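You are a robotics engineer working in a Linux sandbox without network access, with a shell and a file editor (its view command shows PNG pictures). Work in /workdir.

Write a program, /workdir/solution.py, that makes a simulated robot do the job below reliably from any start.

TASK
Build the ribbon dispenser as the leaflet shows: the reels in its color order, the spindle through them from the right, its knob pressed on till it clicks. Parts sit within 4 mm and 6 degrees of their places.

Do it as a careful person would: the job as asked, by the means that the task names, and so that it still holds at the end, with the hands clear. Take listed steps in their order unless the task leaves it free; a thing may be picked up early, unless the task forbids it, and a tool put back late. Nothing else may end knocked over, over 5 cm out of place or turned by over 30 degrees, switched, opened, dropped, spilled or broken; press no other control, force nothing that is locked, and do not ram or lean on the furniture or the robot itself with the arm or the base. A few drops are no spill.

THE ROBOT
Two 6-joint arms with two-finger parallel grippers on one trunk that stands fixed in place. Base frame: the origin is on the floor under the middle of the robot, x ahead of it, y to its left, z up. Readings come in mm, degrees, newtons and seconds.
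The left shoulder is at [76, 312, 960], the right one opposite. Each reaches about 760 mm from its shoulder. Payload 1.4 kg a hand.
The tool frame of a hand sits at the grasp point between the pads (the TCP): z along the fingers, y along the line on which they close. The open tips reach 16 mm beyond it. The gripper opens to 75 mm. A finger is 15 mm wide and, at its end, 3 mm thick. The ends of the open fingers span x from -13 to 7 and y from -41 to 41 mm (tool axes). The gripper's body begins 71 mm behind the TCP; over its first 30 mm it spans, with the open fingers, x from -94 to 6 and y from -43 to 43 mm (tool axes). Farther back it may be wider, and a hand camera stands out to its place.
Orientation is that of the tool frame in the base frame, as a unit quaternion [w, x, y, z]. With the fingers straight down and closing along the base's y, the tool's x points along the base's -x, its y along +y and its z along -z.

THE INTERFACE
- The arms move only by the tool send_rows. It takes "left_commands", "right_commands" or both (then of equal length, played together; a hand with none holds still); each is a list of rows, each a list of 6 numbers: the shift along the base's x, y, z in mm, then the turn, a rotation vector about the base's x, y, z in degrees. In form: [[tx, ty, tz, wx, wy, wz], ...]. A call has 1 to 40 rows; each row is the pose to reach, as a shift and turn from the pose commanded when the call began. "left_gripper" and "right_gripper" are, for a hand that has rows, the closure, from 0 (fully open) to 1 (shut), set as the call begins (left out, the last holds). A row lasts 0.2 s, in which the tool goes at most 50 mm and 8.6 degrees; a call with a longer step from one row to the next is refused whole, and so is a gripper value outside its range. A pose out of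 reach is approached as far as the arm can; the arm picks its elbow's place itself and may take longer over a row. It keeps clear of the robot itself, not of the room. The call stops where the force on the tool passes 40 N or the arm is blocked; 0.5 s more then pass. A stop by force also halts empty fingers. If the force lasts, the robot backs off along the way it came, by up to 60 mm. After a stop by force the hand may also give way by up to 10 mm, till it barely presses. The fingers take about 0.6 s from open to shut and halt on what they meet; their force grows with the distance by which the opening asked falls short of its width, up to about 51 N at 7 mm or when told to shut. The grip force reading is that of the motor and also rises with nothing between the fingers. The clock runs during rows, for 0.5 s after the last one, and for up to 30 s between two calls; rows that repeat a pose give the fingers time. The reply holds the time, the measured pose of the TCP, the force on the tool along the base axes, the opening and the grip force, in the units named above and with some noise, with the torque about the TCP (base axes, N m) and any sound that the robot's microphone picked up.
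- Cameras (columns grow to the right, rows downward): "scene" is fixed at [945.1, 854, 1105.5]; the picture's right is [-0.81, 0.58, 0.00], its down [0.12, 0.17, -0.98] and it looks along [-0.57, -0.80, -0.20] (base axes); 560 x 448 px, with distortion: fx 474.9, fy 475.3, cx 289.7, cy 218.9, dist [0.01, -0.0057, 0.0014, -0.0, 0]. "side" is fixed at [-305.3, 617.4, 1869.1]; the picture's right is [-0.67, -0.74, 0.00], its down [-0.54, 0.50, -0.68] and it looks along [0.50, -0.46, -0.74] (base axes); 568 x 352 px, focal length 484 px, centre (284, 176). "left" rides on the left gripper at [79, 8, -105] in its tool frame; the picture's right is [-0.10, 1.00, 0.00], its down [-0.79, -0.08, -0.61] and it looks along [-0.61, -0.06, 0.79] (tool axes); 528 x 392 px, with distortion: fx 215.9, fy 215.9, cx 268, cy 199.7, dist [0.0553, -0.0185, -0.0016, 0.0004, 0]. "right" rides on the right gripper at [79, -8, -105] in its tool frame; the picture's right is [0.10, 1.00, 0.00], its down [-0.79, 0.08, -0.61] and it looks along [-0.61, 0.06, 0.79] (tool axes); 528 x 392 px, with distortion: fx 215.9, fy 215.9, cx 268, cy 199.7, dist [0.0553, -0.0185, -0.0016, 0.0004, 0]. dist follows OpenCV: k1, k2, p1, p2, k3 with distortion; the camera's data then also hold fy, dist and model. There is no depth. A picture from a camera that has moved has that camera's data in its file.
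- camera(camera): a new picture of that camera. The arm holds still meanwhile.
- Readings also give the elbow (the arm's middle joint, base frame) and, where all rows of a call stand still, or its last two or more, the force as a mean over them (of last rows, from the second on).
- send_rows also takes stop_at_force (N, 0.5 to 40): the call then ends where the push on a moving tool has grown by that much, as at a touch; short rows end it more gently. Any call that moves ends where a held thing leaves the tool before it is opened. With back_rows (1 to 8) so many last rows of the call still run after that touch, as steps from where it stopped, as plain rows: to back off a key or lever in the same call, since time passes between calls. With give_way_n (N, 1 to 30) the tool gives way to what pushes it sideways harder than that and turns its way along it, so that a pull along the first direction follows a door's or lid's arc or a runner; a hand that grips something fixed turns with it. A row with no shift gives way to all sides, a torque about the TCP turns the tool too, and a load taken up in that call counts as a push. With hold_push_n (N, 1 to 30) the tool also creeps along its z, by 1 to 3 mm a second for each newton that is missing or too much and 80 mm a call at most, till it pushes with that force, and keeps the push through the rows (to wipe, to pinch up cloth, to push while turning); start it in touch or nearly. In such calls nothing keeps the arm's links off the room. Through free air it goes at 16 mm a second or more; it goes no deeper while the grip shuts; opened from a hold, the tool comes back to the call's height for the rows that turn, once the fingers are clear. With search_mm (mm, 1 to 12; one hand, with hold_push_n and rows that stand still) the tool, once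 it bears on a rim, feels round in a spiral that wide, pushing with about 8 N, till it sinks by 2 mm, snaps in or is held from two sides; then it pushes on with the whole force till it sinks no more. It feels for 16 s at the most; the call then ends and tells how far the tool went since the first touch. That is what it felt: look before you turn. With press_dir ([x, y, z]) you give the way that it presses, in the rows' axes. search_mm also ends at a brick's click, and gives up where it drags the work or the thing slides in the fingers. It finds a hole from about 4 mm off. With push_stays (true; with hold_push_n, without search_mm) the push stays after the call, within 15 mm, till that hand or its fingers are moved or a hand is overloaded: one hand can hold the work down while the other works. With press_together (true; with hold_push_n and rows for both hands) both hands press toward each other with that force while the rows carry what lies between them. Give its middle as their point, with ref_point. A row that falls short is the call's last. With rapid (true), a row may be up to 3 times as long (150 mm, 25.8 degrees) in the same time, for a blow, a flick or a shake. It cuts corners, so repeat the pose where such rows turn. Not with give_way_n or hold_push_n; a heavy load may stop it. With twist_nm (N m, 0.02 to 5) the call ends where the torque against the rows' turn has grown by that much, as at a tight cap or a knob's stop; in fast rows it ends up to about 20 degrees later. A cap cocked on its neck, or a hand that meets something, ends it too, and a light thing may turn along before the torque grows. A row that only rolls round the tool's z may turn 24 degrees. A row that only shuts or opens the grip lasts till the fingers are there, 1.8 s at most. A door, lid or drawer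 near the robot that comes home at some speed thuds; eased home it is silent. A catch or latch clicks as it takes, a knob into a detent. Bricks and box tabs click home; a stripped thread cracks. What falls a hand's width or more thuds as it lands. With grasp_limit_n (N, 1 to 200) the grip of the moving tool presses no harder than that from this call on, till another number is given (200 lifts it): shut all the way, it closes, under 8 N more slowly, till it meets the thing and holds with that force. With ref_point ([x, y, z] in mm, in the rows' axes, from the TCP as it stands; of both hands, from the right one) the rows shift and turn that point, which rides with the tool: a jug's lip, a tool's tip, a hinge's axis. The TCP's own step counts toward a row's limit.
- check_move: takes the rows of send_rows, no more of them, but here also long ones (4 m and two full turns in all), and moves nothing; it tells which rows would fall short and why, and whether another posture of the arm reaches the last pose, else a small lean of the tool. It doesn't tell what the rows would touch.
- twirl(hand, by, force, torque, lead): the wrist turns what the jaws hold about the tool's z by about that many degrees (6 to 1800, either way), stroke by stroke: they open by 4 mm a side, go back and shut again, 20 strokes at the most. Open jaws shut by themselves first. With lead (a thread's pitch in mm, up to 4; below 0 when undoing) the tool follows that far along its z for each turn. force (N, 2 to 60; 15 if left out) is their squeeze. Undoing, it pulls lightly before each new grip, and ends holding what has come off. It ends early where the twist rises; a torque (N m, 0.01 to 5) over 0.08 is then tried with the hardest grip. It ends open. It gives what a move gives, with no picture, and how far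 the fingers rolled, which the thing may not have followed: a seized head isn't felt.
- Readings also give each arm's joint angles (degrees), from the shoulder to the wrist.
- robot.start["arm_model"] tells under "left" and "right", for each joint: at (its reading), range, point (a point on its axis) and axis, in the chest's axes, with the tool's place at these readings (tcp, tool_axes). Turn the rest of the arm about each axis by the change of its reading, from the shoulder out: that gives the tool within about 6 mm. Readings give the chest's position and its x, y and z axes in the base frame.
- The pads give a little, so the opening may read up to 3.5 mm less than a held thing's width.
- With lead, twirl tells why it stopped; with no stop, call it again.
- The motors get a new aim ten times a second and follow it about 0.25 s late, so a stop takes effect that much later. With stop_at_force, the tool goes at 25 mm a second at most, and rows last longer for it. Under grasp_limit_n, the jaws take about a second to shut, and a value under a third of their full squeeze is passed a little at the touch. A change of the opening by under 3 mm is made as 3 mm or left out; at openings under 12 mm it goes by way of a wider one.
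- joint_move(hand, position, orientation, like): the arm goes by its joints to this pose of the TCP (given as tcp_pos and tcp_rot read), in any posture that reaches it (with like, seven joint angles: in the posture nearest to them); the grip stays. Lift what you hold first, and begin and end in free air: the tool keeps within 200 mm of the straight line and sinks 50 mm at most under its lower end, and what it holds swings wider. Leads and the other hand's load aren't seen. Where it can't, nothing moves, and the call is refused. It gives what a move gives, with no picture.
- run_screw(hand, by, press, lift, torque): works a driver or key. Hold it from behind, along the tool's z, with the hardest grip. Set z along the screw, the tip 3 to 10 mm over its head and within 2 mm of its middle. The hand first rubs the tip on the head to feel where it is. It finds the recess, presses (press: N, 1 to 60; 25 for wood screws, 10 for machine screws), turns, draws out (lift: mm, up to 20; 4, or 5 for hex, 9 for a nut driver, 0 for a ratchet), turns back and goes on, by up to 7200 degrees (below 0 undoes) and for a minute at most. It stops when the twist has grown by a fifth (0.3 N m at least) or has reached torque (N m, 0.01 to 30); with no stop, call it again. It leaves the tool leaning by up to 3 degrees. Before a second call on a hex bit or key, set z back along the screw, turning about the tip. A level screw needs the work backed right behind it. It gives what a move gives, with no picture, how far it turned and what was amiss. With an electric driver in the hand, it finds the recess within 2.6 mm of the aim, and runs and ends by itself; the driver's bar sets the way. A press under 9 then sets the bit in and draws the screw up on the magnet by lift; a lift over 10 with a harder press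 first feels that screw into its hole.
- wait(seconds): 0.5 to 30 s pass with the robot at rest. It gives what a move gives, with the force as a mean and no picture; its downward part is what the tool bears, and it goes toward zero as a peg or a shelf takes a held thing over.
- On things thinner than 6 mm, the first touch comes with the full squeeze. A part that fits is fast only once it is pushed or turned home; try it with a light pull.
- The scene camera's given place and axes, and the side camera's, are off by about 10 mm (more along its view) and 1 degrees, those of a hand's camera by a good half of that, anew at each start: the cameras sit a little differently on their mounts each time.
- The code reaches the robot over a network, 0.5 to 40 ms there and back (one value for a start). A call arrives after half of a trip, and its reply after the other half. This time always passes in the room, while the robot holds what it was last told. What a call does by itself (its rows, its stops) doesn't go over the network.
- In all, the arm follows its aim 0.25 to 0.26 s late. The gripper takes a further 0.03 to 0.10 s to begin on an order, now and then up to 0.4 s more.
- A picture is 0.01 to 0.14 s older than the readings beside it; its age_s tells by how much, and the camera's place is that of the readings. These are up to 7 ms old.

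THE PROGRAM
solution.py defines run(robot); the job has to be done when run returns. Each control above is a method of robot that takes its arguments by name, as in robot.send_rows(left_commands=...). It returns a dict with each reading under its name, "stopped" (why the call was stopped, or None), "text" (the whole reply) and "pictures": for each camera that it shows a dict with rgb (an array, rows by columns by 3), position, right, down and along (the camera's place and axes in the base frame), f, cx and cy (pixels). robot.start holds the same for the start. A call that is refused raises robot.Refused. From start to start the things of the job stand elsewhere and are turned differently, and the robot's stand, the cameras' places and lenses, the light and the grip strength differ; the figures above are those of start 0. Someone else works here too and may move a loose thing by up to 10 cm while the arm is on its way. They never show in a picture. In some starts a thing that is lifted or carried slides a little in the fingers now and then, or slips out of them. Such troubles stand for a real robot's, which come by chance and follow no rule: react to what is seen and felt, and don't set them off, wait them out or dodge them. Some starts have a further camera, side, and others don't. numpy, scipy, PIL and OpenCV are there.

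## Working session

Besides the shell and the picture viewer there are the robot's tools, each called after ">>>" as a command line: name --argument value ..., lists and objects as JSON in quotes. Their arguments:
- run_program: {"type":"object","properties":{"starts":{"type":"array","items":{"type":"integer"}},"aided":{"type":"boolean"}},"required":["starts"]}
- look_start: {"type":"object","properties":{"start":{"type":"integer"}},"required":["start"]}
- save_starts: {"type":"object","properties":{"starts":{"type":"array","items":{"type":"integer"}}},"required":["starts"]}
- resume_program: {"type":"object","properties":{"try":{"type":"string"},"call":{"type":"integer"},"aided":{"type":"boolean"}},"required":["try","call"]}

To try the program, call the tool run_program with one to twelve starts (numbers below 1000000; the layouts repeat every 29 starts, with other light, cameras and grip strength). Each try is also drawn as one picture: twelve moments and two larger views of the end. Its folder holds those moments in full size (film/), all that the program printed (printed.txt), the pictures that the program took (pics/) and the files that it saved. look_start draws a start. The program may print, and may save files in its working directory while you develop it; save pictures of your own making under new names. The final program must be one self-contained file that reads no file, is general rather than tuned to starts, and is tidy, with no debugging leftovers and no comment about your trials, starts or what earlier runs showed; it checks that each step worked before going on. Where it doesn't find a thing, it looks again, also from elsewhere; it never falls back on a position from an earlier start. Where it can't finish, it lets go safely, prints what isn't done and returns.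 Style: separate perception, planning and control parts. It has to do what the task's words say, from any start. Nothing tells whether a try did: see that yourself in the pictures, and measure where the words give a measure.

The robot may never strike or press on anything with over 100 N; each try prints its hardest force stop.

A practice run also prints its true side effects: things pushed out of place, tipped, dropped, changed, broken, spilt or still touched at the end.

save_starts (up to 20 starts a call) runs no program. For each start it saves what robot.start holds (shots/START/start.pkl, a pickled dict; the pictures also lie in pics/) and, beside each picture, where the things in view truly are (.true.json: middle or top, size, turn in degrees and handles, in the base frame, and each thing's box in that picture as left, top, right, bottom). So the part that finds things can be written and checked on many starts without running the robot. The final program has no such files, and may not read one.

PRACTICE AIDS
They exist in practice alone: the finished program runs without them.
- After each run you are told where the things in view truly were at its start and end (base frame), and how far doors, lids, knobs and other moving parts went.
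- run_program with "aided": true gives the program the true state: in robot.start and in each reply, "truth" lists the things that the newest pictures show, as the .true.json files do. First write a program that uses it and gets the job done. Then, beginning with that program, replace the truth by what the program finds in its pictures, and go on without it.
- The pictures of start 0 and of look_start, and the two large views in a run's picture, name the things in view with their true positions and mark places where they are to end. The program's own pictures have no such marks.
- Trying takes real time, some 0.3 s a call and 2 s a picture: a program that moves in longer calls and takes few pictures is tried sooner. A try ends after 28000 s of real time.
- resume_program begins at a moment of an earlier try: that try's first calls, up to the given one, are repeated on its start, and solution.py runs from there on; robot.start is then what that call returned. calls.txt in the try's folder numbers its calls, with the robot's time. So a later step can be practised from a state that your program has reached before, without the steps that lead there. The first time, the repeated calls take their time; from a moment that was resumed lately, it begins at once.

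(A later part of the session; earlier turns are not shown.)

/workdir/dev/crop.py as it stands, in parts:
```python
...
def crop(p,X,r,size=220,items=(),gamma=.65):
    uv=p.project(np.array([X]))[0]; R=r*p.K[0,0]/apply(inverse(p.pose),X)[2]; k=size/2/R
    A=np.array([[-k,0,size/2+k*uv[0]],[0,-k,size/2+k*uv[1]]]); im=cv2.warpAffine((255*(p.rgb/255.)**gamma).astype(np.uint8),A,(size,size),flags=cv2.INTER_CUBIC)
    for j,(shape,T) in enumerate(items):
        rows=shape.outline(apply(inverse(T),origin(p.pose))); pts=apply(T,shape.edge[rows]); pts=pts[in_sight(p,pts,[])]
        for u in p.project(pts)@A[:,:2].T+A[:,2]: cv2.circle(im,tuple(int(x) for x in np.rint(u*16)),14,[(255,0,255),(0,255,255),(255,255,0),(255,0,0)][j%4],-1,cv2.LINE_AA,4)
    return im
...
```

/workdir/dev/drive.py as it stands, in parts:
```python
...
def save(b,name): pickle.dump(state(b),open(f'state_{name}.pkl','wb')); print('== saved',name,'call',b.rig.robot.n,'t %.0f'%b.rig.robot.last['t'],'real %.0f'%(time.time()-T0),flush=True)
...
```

View /workdir/view/a.png

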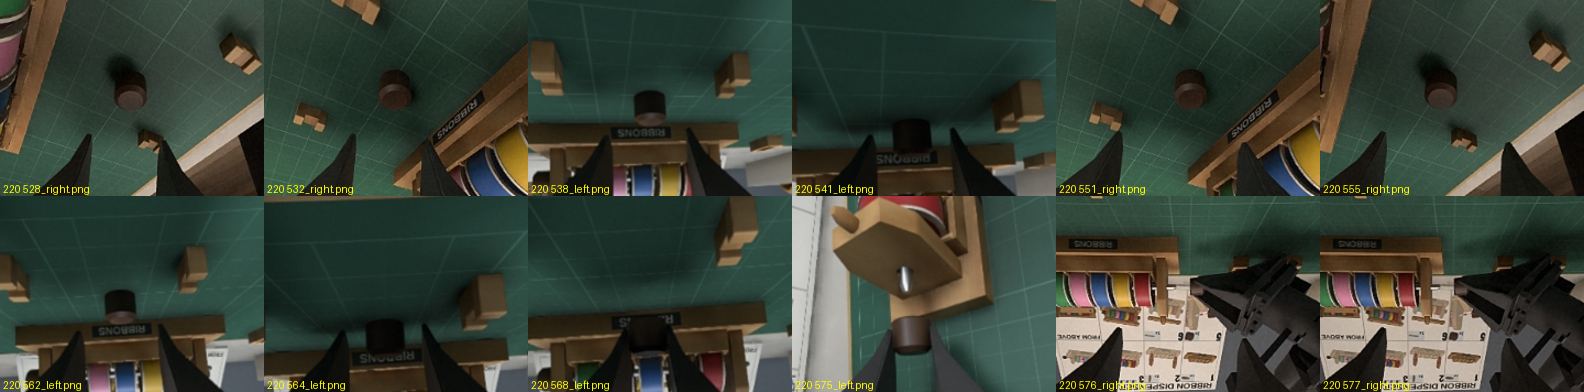

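>>> run_program --starts '[223,224,225,226,227,228,229,230,231,500017]'

```text
start 223: the program ran to its end; ended at 1028 s after 539 calls; force stops 0; side effects: none; picture: runs/052_start223/film.png
truly, at the start (base frame, mm): dispenser base middle [555.0, 10.0, 771.0], turned -90.0 degrees; end post middle [605.0, 210.0, 799.0], turned -90.0 degrees; end post middle [605.0, 290.0, 799.0], turned -90.0 degrees; ribbon reel middle [515.0, -210.0, 760.0], turned 90.0 degrees; ribbon reel middle [422.0, 346.0, 760.0], turned 93.0 degrees; ribbon reel middle [485.0, -365.0, 760.0], turned -95.0 degrees; ribbon reel middle [457.0, 161.0, 760.0], turned 75.0 degrees; ribbon reel middle [504.0, 280.0, 760.0], turned -91.0 degrees; reel spindle middle [409.0, 4.0, 765.0], turned -180.0 degrees; top rail middle [635.0, -227.0, 763.0], turned 66.0 degrees; spindle knob middle [442.0, -224.0, 759.0], turned 69.0 degrees; ribbon dispenser board middle [515.0, 10.0, 752.0], turned -90.0 degrees
truly, at the end (base frame, mm): dispenser base middle [555.0, 10.0, 771.0], turned -90.0 degrees; end post middle [555.0, -72.0, 805.0], turned -90.0 degrees; end post middle [555.0, 92.0, 805.0], turned -90.0 degrees; ribbon reel middle [555.0, 66.0, 802.0], turned -180.0 degrees; ribbon reel middle [555.0, 38.0, 803.0], turned -1.0 degrees; ribbon reel middle [555.0, 11.0, 802.0], turned 0.0 degrees; ribbon reel middle [555.0, -17.0, 802.0], turned 0.0 degrees; ribbon reel middle [555.0, -46.0, 802.0], turned -180.0 degrees; reel spindle middle [555.0, 6.0, 802.0], turned -180.0 degrees; top rail middle [555.0, 10.0, 849.0], turned 90.0 degrees; spindle knob middle [555.0, 109.0, 802.0], turned -180.0 degrees
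The ribbon dispenser is built.

start 224: the program ran to its end; ended at 1076 s after 565 calls; force stops 0; side effects: none; picture: runs/052_start224/film.png
truly, at the start (base frame, mm): dispenser base middle [455.0, -40.0, 771.0], turned -90.0 degrees; end post middle [505.0, 160.0, 799.0], turned -90.0 degrees; end post middle [505.0, 240.0, 799.0], turned -90.0 degrees; ribbon reel middle [372.0, -242.0, 760.0], turned 172.0 degrees; ribbon reel middle [325.0, 260.0, 760.0], turned 127.0 degrees; ribbon reel middle [373.0, -422.0, 760.0], turned -165.0 degrees; ribbon reel middle [337.0, 114.0, 760.0], turned 114.0 degrees; ribbon reel middle [422.0, 220.0, 760.0], turned -113.0 degrees; reel spindle middle [309.0, -46.0, 765.0], turned -180.0 degrees; top rail middle [608.0, -363.0, 752.0], turned 61.0 degrees; spindle knob middle [268.0, -354.0, 759.0], turned 76.0 degrees; ribbon dispenser board middle [415.0, -40.0, 752.0], turned -90.0 degrees
truly, at the end (base frame, mm): dispenser base middle [455.0, -40.0, 771.0], turned -90.0 degrees; end post middle [455.0, -122.0, 805.0], turned -90.0 degrees; end post middle [455.0, 42.0, 805.0], turned -90.0 degrees; ribbon reel middle [455.0, 17.0, 802.0], turned -180.0 degrees; ribbon reel middle [455.0, -11.0, 802.0], turned -180.0 degrees; ribbon reel middle [455.0, -39.0, 802.0], turned -180.0 degrees; ribbon reel middle [455.0, -68.0, 802.0], turned -180.0 degrees; ribbon reel middle [455.0, -95.0, 802.0], turned 0.0 degrees; reel spindle middle [455.0, -44.0, 802.0], turned 180.0 degrees; top rail middle [455.0, -40.0, 849.0], turned 90.0 degrees; spindle knob middle [455.0, 58.0, 802.0], turned 0.0 degrees; ribbon dispenser board middle [415.0, -40.0, 752.0], turned -90.0 degrees
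The ribbon dispenser is built.

start 225: the program ran to its end; ended at 1102 s after 575 calls; force stops 0; side effects: none; picture: runs/052_start225/film.png
truly, at the start (base frame, mm): dispenser base middle [505.0, -90.0, 771.0], turned -90.0 degrees; end post middle [555.0, 110.0, 799.0], turned -90.0 degrees; end post middle [555.0, 190.0, 799.0], turned -90.0 degrees; ribbon reel middle [465.0, -310.0, 760.0], turned 90.0 degrees; ribbon reel middle [420.0, 263.0, 760.0], turned 50.0 degrees; ribbon reel middle [455.0, -474.0, 760.0], turned -155.0 degrees; ribbon reel middle [323.0, 74.0, 760.0], turned 18.0 degrees; ribbon reel middle [481.0, 180.0, 760.0], turned -84.0 degrees; reel spindle middle [359.0, -95.0, 765.0], turned -180.0 degrees; top rail middle [560.0, -431.0, 763.0], turned -101.0 degrees; spindle knob middle [373.0, -365.0, 759.0], turned -84.0 degrees
truly, at the end (base frame, mm): dispenser base middle [505.0, -90.0, 771.0], turned -90.0 degrees; end post middle [505.0, -172.0, 805.0], turned -90.0 degrees; end post middle [505.0, -8.0, 805.0], turned -90.0 degrees; ribbon reel middle [505.0, -34.0, 802.0], turned -180.0 degrees; ribbon reel middle [505.0, -61.0, 802.0], turned -180.0 degrees; ribbon reel middle [505.0, -89.0, 802.0], turned 0.0 degrees; ribbon reel middle [505.0, -117.0, 803.0], turned -180.0 degrees; ribbon reel middle [505.0, -145.0, 803.0], turned 0.0 degrees; reel spindle middle [505.0, -94.0, 802.0], turned 180.0 degrees; top rail middle [505.0, -90.0, 849.0], turned 90.0 degrees; spindle knob middle [505.0, 9.0, 802.0], turned 180.0 degrees; ribbon dispenser board middle [465.0, -90.0, 752.0], turned -90.0 degrees
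The ribbon dispenser is built.

start 226: the program ran to its end; ended at 1116 s after 597 calls; force stops 0; side effects: none; picture: runs/052_start226/film.png
truly, at the start (base frame, mm): dispenser base middle [455.0, -40.0, 771.0], turned -90.0 degrees; end post middle [505.0, 160.0, 799.0], turned -90.0 degrees; end post middle [505.0, 240.0, 799.0], turned -90.0 degrees; ribbon reel middle [379.0, -237.0, 760.0], turned 55.0 degrees; ribbon reel middle [316.0, 323.0, 760.0], turned 25.0 degrees; ribbon reel middle [402.0, -379.0, 760.0], turned -33.0 degrees; ribbon reel middle [356.0, 116.0, 760.0], turned -118.0 degrees; ribbon reel middle [410.0, 210.0, 760.0], turned -122.0 degrees; reel spindle middle [309.0, -45.0, 765.0], turned -180.0 degrees; top rail middle [582.0, -363.0, 754.0], turned -41.0 degrees; spindle knob middle [233.0, -249.0, 751.0], turned -80.0 degrees; ribbon dispenser board middle [415.0, -40.0, 752.0], turned -90.0 degrees
truly, at the end (base frame, mm): dispenser base middle [455.0, -40.0, 771.0], turned -90.0 degrees; end post middle [455.0, -122.0, 805.0], turned -90.0 degrees; end post middle [455.0, 42.0, 805.0], turned -90.0 degrees; ribbon reel middle [455.0, 17.0, 802.0], turned -180.0 degrees; ribbon reel middle [455.0, -11.0, 802.0], turned 0.0 degrees; ribbon reel middle [455.0, -39.0, 802.0], turned 0.0 degrees; ribbon reel middle [455.0, -67.0, 802.0], turned -180.0 degrees; ribbon reel middle [455.0, -95.0, 802.0], turned 0.0 degrees; reel spindle middle [455.0, -43.0, 802.0], turned -180.0 degrees; top rail middle [455.0, -39.0, 849.0], turned 90.0 degrees; spindle knob middle [455.0, 59.0, 802.0], turned -180.0 degrees
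The ribbon dispenser is built.

start 227: the program ran to its end; ended at 1304 s after 697 calls; force stops 0; side effects: none; picture: runs/052_start227/film.png
truly, at the start (base frame, mm): dispenser base middle [605.0, -140.0, 771.0], turned -90.0 degrees; end post middle [655.0, 60.0, 799.0], turned -90.0 degrees; end post middle [655.0, 140.0, 799.0], turned -90.0 degrees; ribbon reel middle [532.0, -311.0, 760.0], turned -162.0 degrees; ribbon reel middle [474.0, 225.0, 760.0], turned -47.0 degrees; ribbon reel middle [533.0, -512.0, 760.0], turned -130.0 degrees; ribbon reel middle [426.0, 61.0, 760.0], turned -100.0 degrees; ribbon reel middle [560.0, 110.0, 760.0], turned -122.0 degrees; reel spindle middle [459.0, -146.0, 765.0], turned -180.0 degrees; top rail middle [753.0, -483.0, 757.0], turned -12.0 degrees; spindle knob middle [437.0, -404.0, 759.0], turned 62.0 degrees; ribbon dispenser board middle [565.0, -140.0, 752.0], turned -90.0 degrees
truly, at the end (base frame, mm): dispenser base middle [606.0, -140.0, 771.0], turned -90.0 degrees; end post middle [606.0, -222.0, 805.0], turned -89.0 degrees; end post middle [605.0, -58.0, 805.0], turned -90.0 degrees; ribbon reel middle [605.0, -84.0, 803.0], turned -180.0 degrees; ribbon reel middle [605.0, -112.0, 802.0], turned 0.0 degrees; ribbon reel middle [606.0, -140.0, 802.0], turned -180.0 degrees; ribbon reel middle [606.0, -168.0, 802.0], turned 0.0 degrees; ribbon reel middle [606.0, -195.0, 802.0], turned -180.0 degrees; reel spindle middle [605.0, -144.0, 802.0], turned -180.0 degrees; top rail middle [606.0, -139.0, 849.0], turned 90.0 degrees; spindle knob middle [605.0, -41.0, 802.0], turned -180.0 degrees
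The ribbon dispenser is built.

start 228: the program ran to its end; ended at 1241 s after 636 calls; force stops 0; side effects: none; picture: runs/052_start228/film.png
truly, at the start (base frame, mm): dispenser base middle [557.0, -89.0, 771.0], turned -91.0 degrees; end post middle [609.0, 110.0, 799.0], turned -91.0 degrees; end post middle [610.0, 190.0, 799.0], turned -91.0 degrees; ribbon reel middle [550.0, -301.0, 760.0], turned -71.0 degrees; ribbon reel middle [508.0, 249.0, 760.0], turned -133.0 degrees; ribbon reel middle [534.0, -480.0, 760.0], turned 19.0 degrees; ribbon reel middle [429.0, 112.0, 760.0], turned -160.0 degrees; ribbon reel middle [540.0, 145.0, 760.0], turned 6.0 degrees; reel spindle middle [411.0, -93.0, 765.0], turned 179.0 degrees; top rail middle [662.0, -403.0, 755.0], turned 173.0 degrees; spindle knob middle [363.0, -379.0, 759.0], turned 5.0 degrees
truly, at the end (base frame, mm): dispenser base middle [557.0, -89.0, 771.0], turned -91.0 degrees; end post middle [556.0, -171.0, 805.0], turned -91.0 degrees; end post middle [558.0, -7.0, 805.0], turned -91.0 degrees; ribbon reel middle [558.0, -33.0, 802.0], turned 179.0 degrees; ribbon reel middle [557.0, -61.0, 802.0], turned -1.0 degrees; ribbon reel middle [557.0, -89.0, 802.0], turned -1.0 degrees; ribbon reel middle [557.0, -117.0, 803.0], turned 179.0 degrees; ribbon reel middle [556.0, -144.0, 802.0], turned -1.0 degrees; reel spindle middle [557.0, -92.0, 802.0], turned 180.0 degrees; top rail middle [557.0, -89.0, 849.0], turned -91.0 degrees; spindle knob middle [558.0, 10.0, 802.0], turned 0.0 degrees
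top rail: the top rail can't be seated as it is held
The ribbon dispenser is built.

start 229: the program ran to its end; ended at 1076 s after 566 calls; force stops 0; side effects: none; picture: runs/052_start229/film.png
truly, at the start (base frame, mm): dispenser base middle [555.0, 10.0, 771.0], turned -90.0 degrees; end post middle [605.0, 210.0, 799.0], turned -90.0 degrees; end post middle [605.0, 290.0, 799.0], turned -90.0 degrees; ribbon reel middle [549.0, -172.0, 760.0], turned 103.0 degrees; ribbon reel middle [419.0, 331.0, 760.0], turned -126.0 degrees; ribbon reel middle [551.0, -303.0, 760.0], turned -98.0 degrees; ribbon reel middle [367.0, 222.0, 760.0], turned -179.0 degrees; ribbon reel middle [510.0, 260.0, 760.0], turned -122.0 degrees; reel spindle middle [409.0, 5.0, 765.0], turned -180.0 degrees; top rail middle [652.0, -258.0, 762.0], turned 98.0 degrees; spindle knob middle [415.0, -230.0, 759.0], turned 90.0 degrees
truly, at the end (base frame, mm): dispenser base middle [555.0, 10.0, 771.0], turned -90.0 degrees; end post middle [555.0, -72.0, 805.0], turned -90.0 degrees; end post middle [555.0, 92.0, 805.0], turned -90.0 degrees; ribbon reel middle [555.0, 67.0, 802.0], turned -180.0 degrees; ribbon reel middle [555.0, 39.0, 802.0], turned 0.0 degrees; ribbon reel middle [555.0, 11.0, 802.0], turned 0.0 degrees; ribbon reel middle [555.0, -17.0, 802.0], turned -180.0 degrees; ribbon reel middle [555.0, -45.0, 803.0], turned 0.0 degrees; reel spindle middle [555.0, 7.0, 802.0], turned -180.0 degrees; top rail middle [555.0, 11.0, 849.0], turned 90.0 degrees; spindle knob middle [555.0, 109.0, 802.0], turned -180.0 degrees
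The ribbon dispenser is built.

start 230: the program ran to its end; ended at 993 s after 526 calls; force stops 0; side effects: none; picture: runs/052_start230/film.png
truly, at the start (base frame, mm): dispenser base middle [500.0, -22.0, 771.0], turned -91.0 degrees; end post middle [553.0, 177.0, 799.0], turned -91.0 degrees; end post middle [554.0, 257.0, 799.0], turned -91.0 degrees; ribbon reel middle [428.0, -218.0, 760.0], turned 64.0 degrees; ribbon reel middle [370.0, 310.0, 760.0], turned -105.0 degrees; ribbon reel middle [469.0, -402.0, 760.0], turned -129.0 degrees; ribbon reel middle [404.0, 129.0, 760.0], turned 61.0 degrees; ribbon reel middle [458.0, 228.0, 760.0], turned -123.0 degrees; reel spindle middle [354.0, -26.0, 765.0], turned 179.0 degrees; top rail middle [643.0, -358.0, 753.0], turned -153.0 degrees; spindle knob middle [350.0, -296.0, 759.0], turned 77.0 degrees; ribbon dispenser board middle [460.0, -22.0, 752.0], turned -91.0 degrees
truly, at the end (base frame, mm): dispenser base middle [500.0, -22.0, 771.0], turned -91.0 degrees; end post middle [499.0, -104.0, 805.0], turned -91.0 degrees; end post middle [501.0, 60.0, 805.0], turned -91.0 degrees; ribbon reel middle [501.0, 35.0, 802.0], turned -1.0 degrees; ribbon reel middle [500.0, 6.0, 802.0], turned -1.0 degrees; ribbon reel middle [500.0, -22.0, 802.0], turned 179.0 degrees; ribbon reel middle [500.0, -50.0, 802.0], turned -1.0 degrees; ribbon reel middle [499.0, -78.0, 802.0], turned 179.0 degrees; reel spindle middle [500.0, -26.0, 802.0], turned 179.0 degrees; top rail middle [500.0, -22.0, 849.0], turned -91.0 degrees; spindle knob middle [501.0, 76.0, 802.0], turned 179.0 degrees
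The ribbon dispenser is built.

start 231: the program ran to its end; ended at 1077 s after 592 calls; force stops 0; side effects: none; picture: runs/052_start231/film.png
truly, at the start (base frame, mm): dispenser base middle [550.0, -42.0, 771.0], turned -90.0 degrees; end post middle [602.0, 157.0, 799.0], turned -90.0 degrees; end post middle [603.0, 237.0, 799.0], turned -90.0 degrees; ribbon reel middle [509.0, -262.0, 760.0], turned 90.0 degrees; ribbon reel middle [461.0, 301.0, 760.0], turned -10.0 degrees; ribbon reel middle [425.0, -353.0, 760.0], turned 20.0 degrees; ribbon reel middle [391.0, 108.0, 760.0], turned 166.0 degrees; ribbon reel middle [518.0, 221.0, 760.0], turned -102.0 degrees; reel spindle middle [405.0, -47.0, 765.0], turned 180.0 degrees; top rail middle [649.0, -367.0, 760.0], turned 15.0 degrees; spindle knob middle [360.0, -319.0, 759.0], turned -151.0 degrees; ribbon dispenser board middle [510.0, -42.0, 752.0], turned -90.0 degrees
truly, at the end (base frame, mm): dispenser base middle [550.0, -42.0, 771.0], turned -90.0 degrees; end post middle [550.0, -124.0, 805.0], turned -90.0 degrees; end post middle [551.0, 40.0, 805.0], turned -90.0 degrees; ribbon reel middle [551.0, 14.0, 802.0], turned 0.0 degrees; ribbon reel middle [551.0, -14.0, 802.0], turned 0.0 degrees; ribbon reel middle [550.0, -42.0, 802.0], turned 0.0 degrees; ribbon reel middle [550.0, -70.0, 802.0], turned 180.0 degrees; ribbon reel middle [550.0, -98.0, 802.0], turned 0.0 degrees; reel spindle middle [551.0, -46.0, 802.0], turned 180.0 degrees; top rail middle [551.0, -42.0, 849.0], turned 90.0 degrees; spindle knob middle [551.0, 56.0, 802.0], turned 0.0 degrees
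The ribbon dispenser is built.

start 500017: the program ran to its end; ended at 1050 s after 568 calls; force stops 0; side effects: none; picture: runs/052_start500017/film.png
truly, at the start (base frame, mm): dispenser base middle [550.0, -42.0, 771.0], turned -90.0 degrees; end post middle [602.0, 157.0, 799.0], turned -90.0 degrees; end post middle [603.0, 237.0, 799.0], turned -90.0 degrees; ribbon reel middle [509.0, -262.0, 760.0], turned 90.0 degrees; ribbon reel middle [461.0, 301.0, 760.0], turned -10.0 degrees; ribbon reel middle [425.0, -353.0, 760.0], turned 20.0 degrees; ribbon reel middle [391.0, 108.0, 760.0], turned 166.0 degrees; ribbon reel middle [518.0, 221.0, 760.0], turned -102.0 degrees; reel spindle middle [405.0, -47.0, 765.0], turned 180.0 degrees; top rail middle [649.0, -367.0, 760.0], turned 15.0 degrees; spindle knob middle [360.0, -319.0, 759.0], turned -151.0 degrees; ribbon dispenser board middle [510.0, -42.0, 752.0], turned -90.0 degrees
truly, at the end (base frame, mm): dispenser base middle [550.0, -42.0, 771.0], turned -90.0 degrees; end post middle [550.0, -124.0, 805.0], turned -90.0 degrees; end post middle [551.0, 40.0, 805.0], turned -91.0 degrees; ribbon reel middle [551.0, 14.0, 802.0], turned 0.0 degrees; ribbon reel middle [551.0, -14.0, 803.0], turned 0.0 degrees; ribbon reel middle [550.0, -42.0, 802.0], turned 180.0 degrees; ribbon reel middle [550.0, -70.0, 802.0], turned 0.0 degrees; ribbon reel middle [550.0, -98.0, 802.0], turned 180.0 degrees; reel spindle middle [550.0, -46.0, 802.0], turned 180.0 degrees; top rail middle [551.0, -43.0, 849.0], turned 90.0 degrees; spindle knob middle [551.0, 57.0, 802.0], turned 0.0 degrees
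green reel: the green reel is 51 mm and 0 degrees from where it was
The ribbon dispenser is built.
```

```bash
cd /workdir && cmp solution.py runs/052_start500017/solution.py && echo "final file is the tried one"; grep -n "clicked" solution.py; grep -n "def press" -A42 solution.py; grep -nE "open\(|pickle|truth|/workdir|\.json|\.pkl|TODO|start [0-9]|trial|earlier run|debug" solution.py; sed -n 1,48p solution.py; grep -n "print(" solution.py
python3 - <<'E'
from PIL import Image, ImageDraw
import os
im=Image.new('RGB',(320*5,238*4))
for k,s in enumerate([223,224,225,226,227,228,229,230,231,500017]):
    r=f'runs/052_start{s}/'
    L=sorted([f for f in os.listdir(r+'pics') if f.endswith('png')],key=lambda f:int(f.split('_')[0]))
    t=Image.open(r+'pics/'+L[-2]).convert('RGB').resize((320,238)); ImageDraw.Draw(t).text((3,225),str(s),fill=(255,255,0))
    im.paste(t,(k%5*320,k//5*476))
    im.paste(Image.open(r+'film/'+sorted(os.listdir(r+'film'))[-1]).convert('RGB').resize((320,238)),(k%5*320,k//5*476+238))
im.save('view/a.png')
E
```

```text
final file is the tried one
2239:        self.clicked = False
2248:        self.clicked |= "snap" in heard or "click" in heard
2698:                knob.seated = self.rig.clicked
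2699:            if self.rig.clicked or max(norm(origin(arm.load.pose) - place) for arm, place in places.items()) > 15:
2702:        if not self.rig.clicked:
2710:            self.rig.clicked = False
2814:        part.seated |= not part.holder and self.kit.in_seat(part) and (part is not self.kit.knob or self.rig.clicked)
2682:    def press(self, knob):
2683-        """Presses knob and spindle together, harder and harder, until the knob clicks."""
2684-        way = self.kit.way_in(knob)
2685-        pushes = {knob.holder: way, self.kit.spindle.holder: -way}
2686-        places = {arm: origin(arm.load.pose) for arm in pushes}
2687-        bends = {arm: arm.bend(push, places[arm]) for arm, push in pushes.items()}
2688-        starts = {arm: arm.leading(arm.q, np.clip(2 * bend, -1, 1)) for arm, bend in bends.items()}
2689-        last = 0
2690-        for force in self.PRESS_FORCES:
2691-            ramp = np.linspace(last, force, 4)[[1, 2, 3, 3]]
2692-            try:
2693-                self.rig.send({arm: start + np.outer(ramp, bends[arm]) for arm, start in starts.items()})
2694-                last = force
2695-            except Blocked:
2696-                last = 0
2697-            finally:
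2698-                knob.seated = self.rig.clicked
2699-            if self.rig.clicked or max(norm(origin(arm.load.pose) - place) for arm, place in places.items()) > 15:
2700-                break
2701-        self.rig.send({arm: np.linspace(arm.command, arm.resting(arm.q), 5)[1:] for arm in starts})
2702-        if not self.rig.clicked:
2703-            raise Setback("the knob does not click")
2704-
2705-    def seat(self, part):
2706-        eyes = self.come_near(part)
2707-        if part is self.kit.knob:
2708-            self.measure_in_depth(part, eyes)
2709-            self.back_up(self.rig.other(part.holder), eyes[:1])
2710-            self.rig.clicked = False
2711-            self.enter(part, eyes[:1], part.kind.entry, 6)
2712-            self.press(part)
2713-            for held in (self.kit.spindle, part):
2714-                self.handler.let_go(held)
2715-                held.lies = held.kind.nearest(self.kit.home(held), held.lies)
2716-        else:
2717-            for mouth in part.kind.mouths:
2718-                self.enter(part, eyes, mouth)
2719-            self.push_home(part)
2720-            self.handler.let_go(part)
2721-        self.check(part, eyes)
2722-
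2723-    def check(self, part, eyes):
2724-        """Notes the part as seated if new pictures show it so, else as in need of a closer look."""
"""Builds the ribbon dispenser: posts, reels, spindle, knob and top rail, in the leaflet's order.

The hand cameras find their own true place from the cutting mat's grid, which also teaches a model of
each arm's errors. Parts are found, and followed in the hand, by fitting their shapes to the pictures.
The file runs from geometry over perception and planning to control and the steps of the job.
"""

import itertools
from collections import namedtuple
from contextlib import suppress
from enum import Enum
from functools import partial

import cv2
import numpy as np
from scipy.ndimage import gaussian_filter
from scipy.spatial import ConvexHull
from scipy.spatial.transform import Rotation


class Setback(Exception):
    """A step did not go as meant; looking again and planning anew may mend it."""


class Blocked(Setback):
    """The robot ended a call because a tool stayed far behind its command."""


class OutOfReach(Setback):
    """No grasp reaches a part where it lies."""


class GiveUp(Exception):
    """The job can't be finished."""


# ======================================================================================
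# Geometry: poses are 4 x 4 matrices or stacks of them, lengths are mm and angles degrees.
# ======================================================================================

EX, EY, EZ = np.eye(3)


def unit(v):
    v = np.asarray(v, float)
    return v / np.maximum(np.linalg.norm(v, axis=-1, keepdims=True), 1e-12)


2824:                print(f"{name}: {setback}")
2851:                print(f"while withdrawing: {setback}")
2860:        print(f"Giving up: {reason}.")
2863:    print(f"Not done: {', '.join(missing)}." if missing else "The ribbon dispenser is built.")
```

View /workdir/view/a.png

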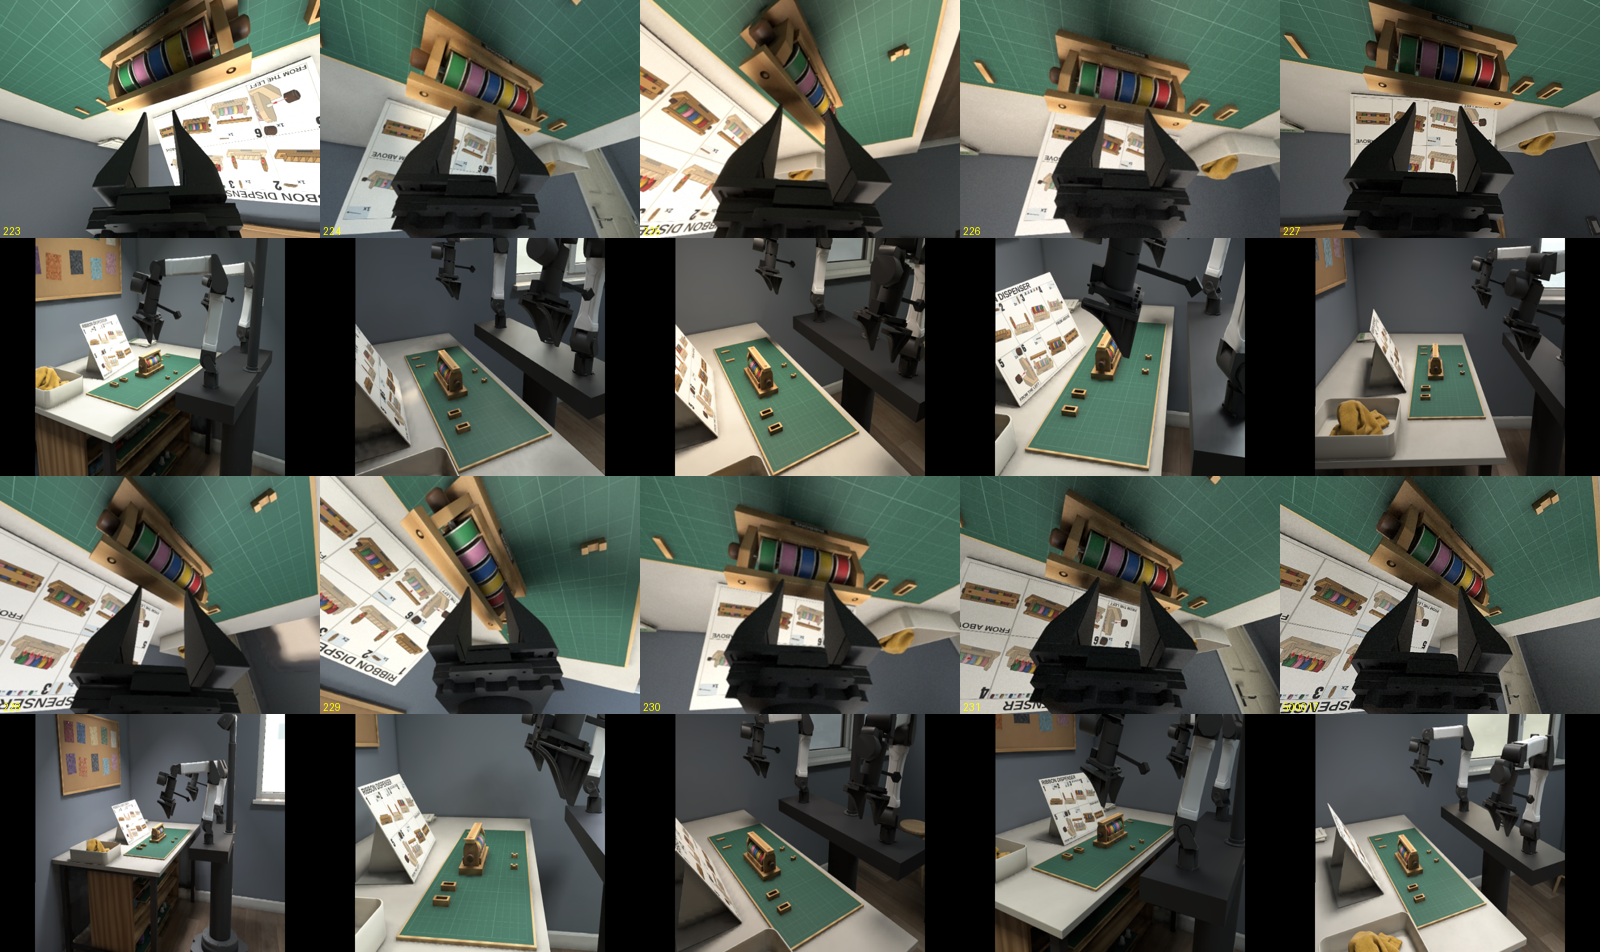

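```bash
cd /workdir && grep -n "not seen where it should be" -B14 solution.py | cut -c1-130; cat runs/048_start2*/printed.txt runs/051*/printed.txt runs/052*/printed.txt | grep -c "is built"; for d in runs/048_start2* runs/051* runs/052*; do [ $(grep -vc "is built" $d/printed.txt) -gt 0 ] && echo -n "${d##*start} "; done; echo; python3 - <<'E'
from PIL import Image, ImageDraw
import os
r='runs/048_start205/pics/'
L=sorted([f for f in os.listdir(r) if f.endswith('png')],key=lambda f:int(f.split('_')[0]))
L=L[-48:-12]
im=Image.new('RGB',(264*6,196*6))
for i,n in enumerate(L):
    t=Image.open(r+n).convert('RGB').crop((70,0,460,290)).resize((264,196)); ImageDraw.Draw(t).text((3,183),n,fill=(255,255,0))
    im.paste(t,(i%6*264,i//6*196))
im.save('view/a.png')
E
```

```text
2559-        T = shifted(part.kind.nearest(self.kit.home(part), part.pose), -short * way_in)
2560-        if part is self.kit.spindle:
2561-            T = nudged(T, np.r_[0 * aside, np.degrees(np.cross(way_in, aside)) / norm(part.kind.tips[0])])
2562-        else:
2563-            T = shifted(T, aside)
2564-        return T @ inverse(part.in_hand)
2565-
2566-    def measure(self, eyes, *things, earlier=()):
2567-        """Brings the base, and some other things, up to date from new pictures; tells whether they all show."""
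2568-        pictures, shown = [*earlier] + [self.watch.look(arm) for arm in eyes], True
2569-        for thing in (self.kit.base, *things):
2570-            seen = self.watch.follow(thing, pictures)
2571-            if seen is Seen.GONE:
2572-                thing.doubtful = True
2573:                raise Setback(f"the {thing.name} is not seen where it should be")
30
204 205 206 207 208 209 212 217 218 219 220 221 228 500017 
```

View /workdir/view/a.png

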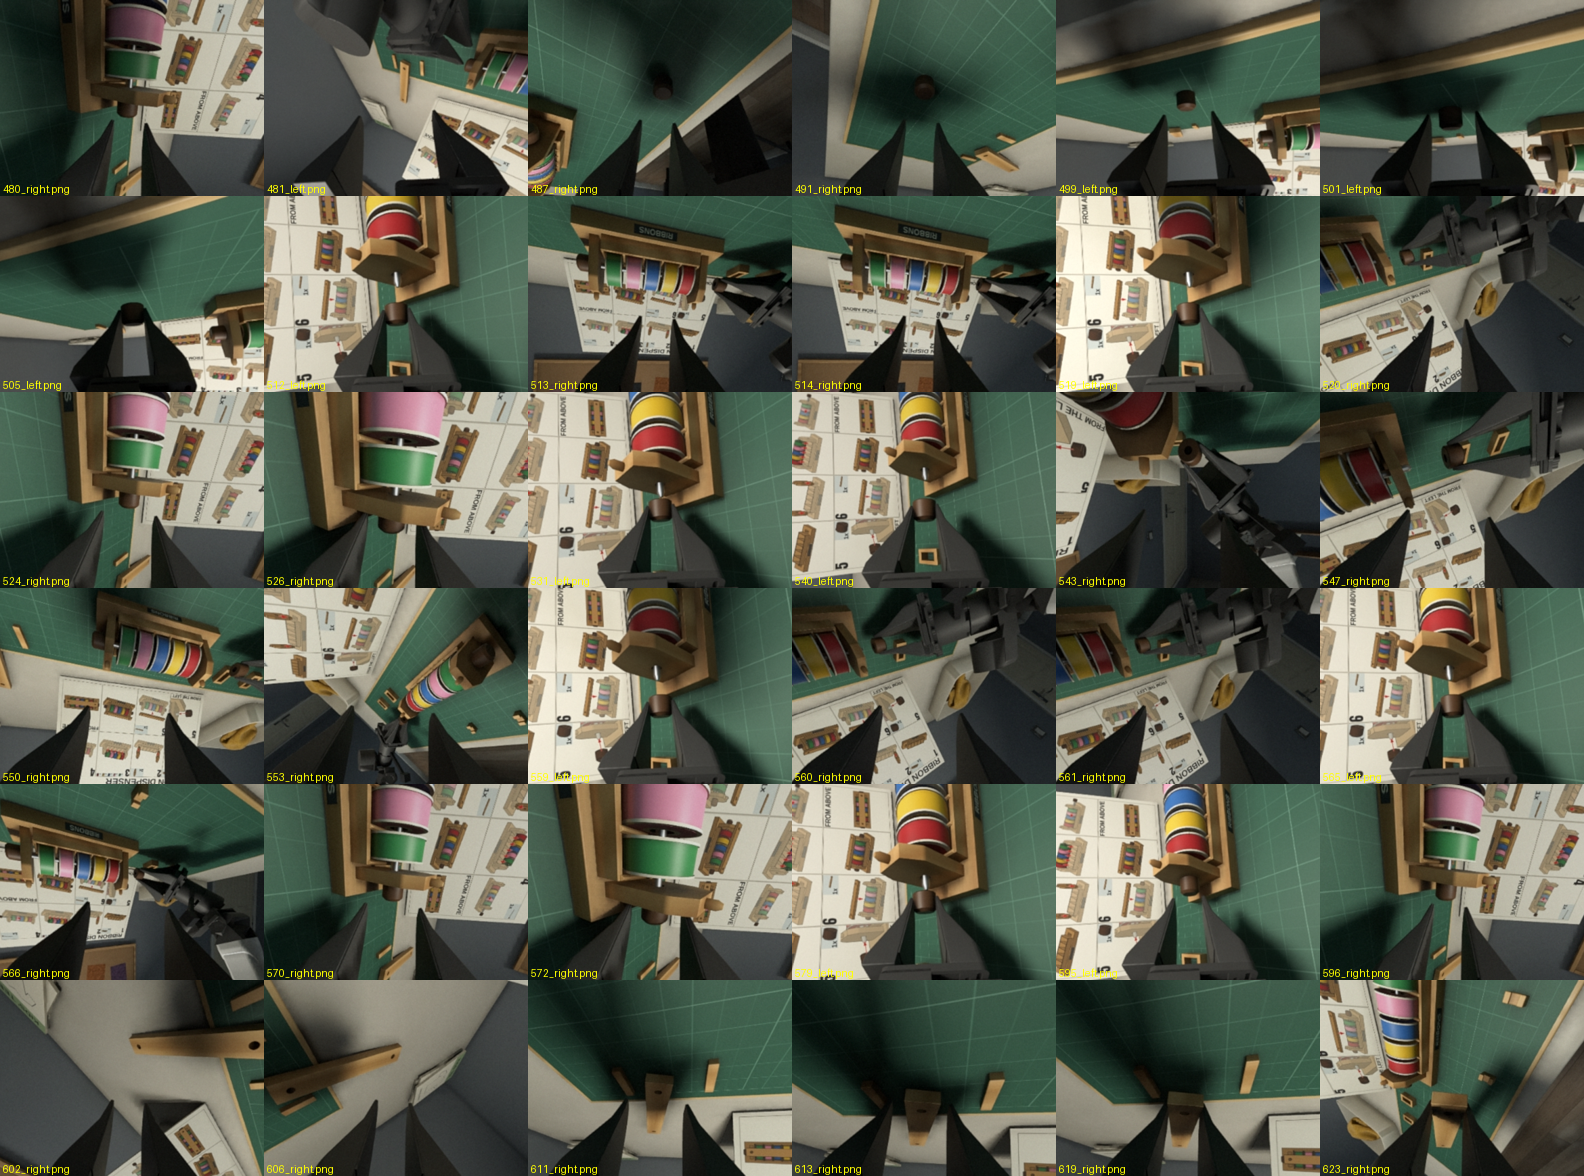

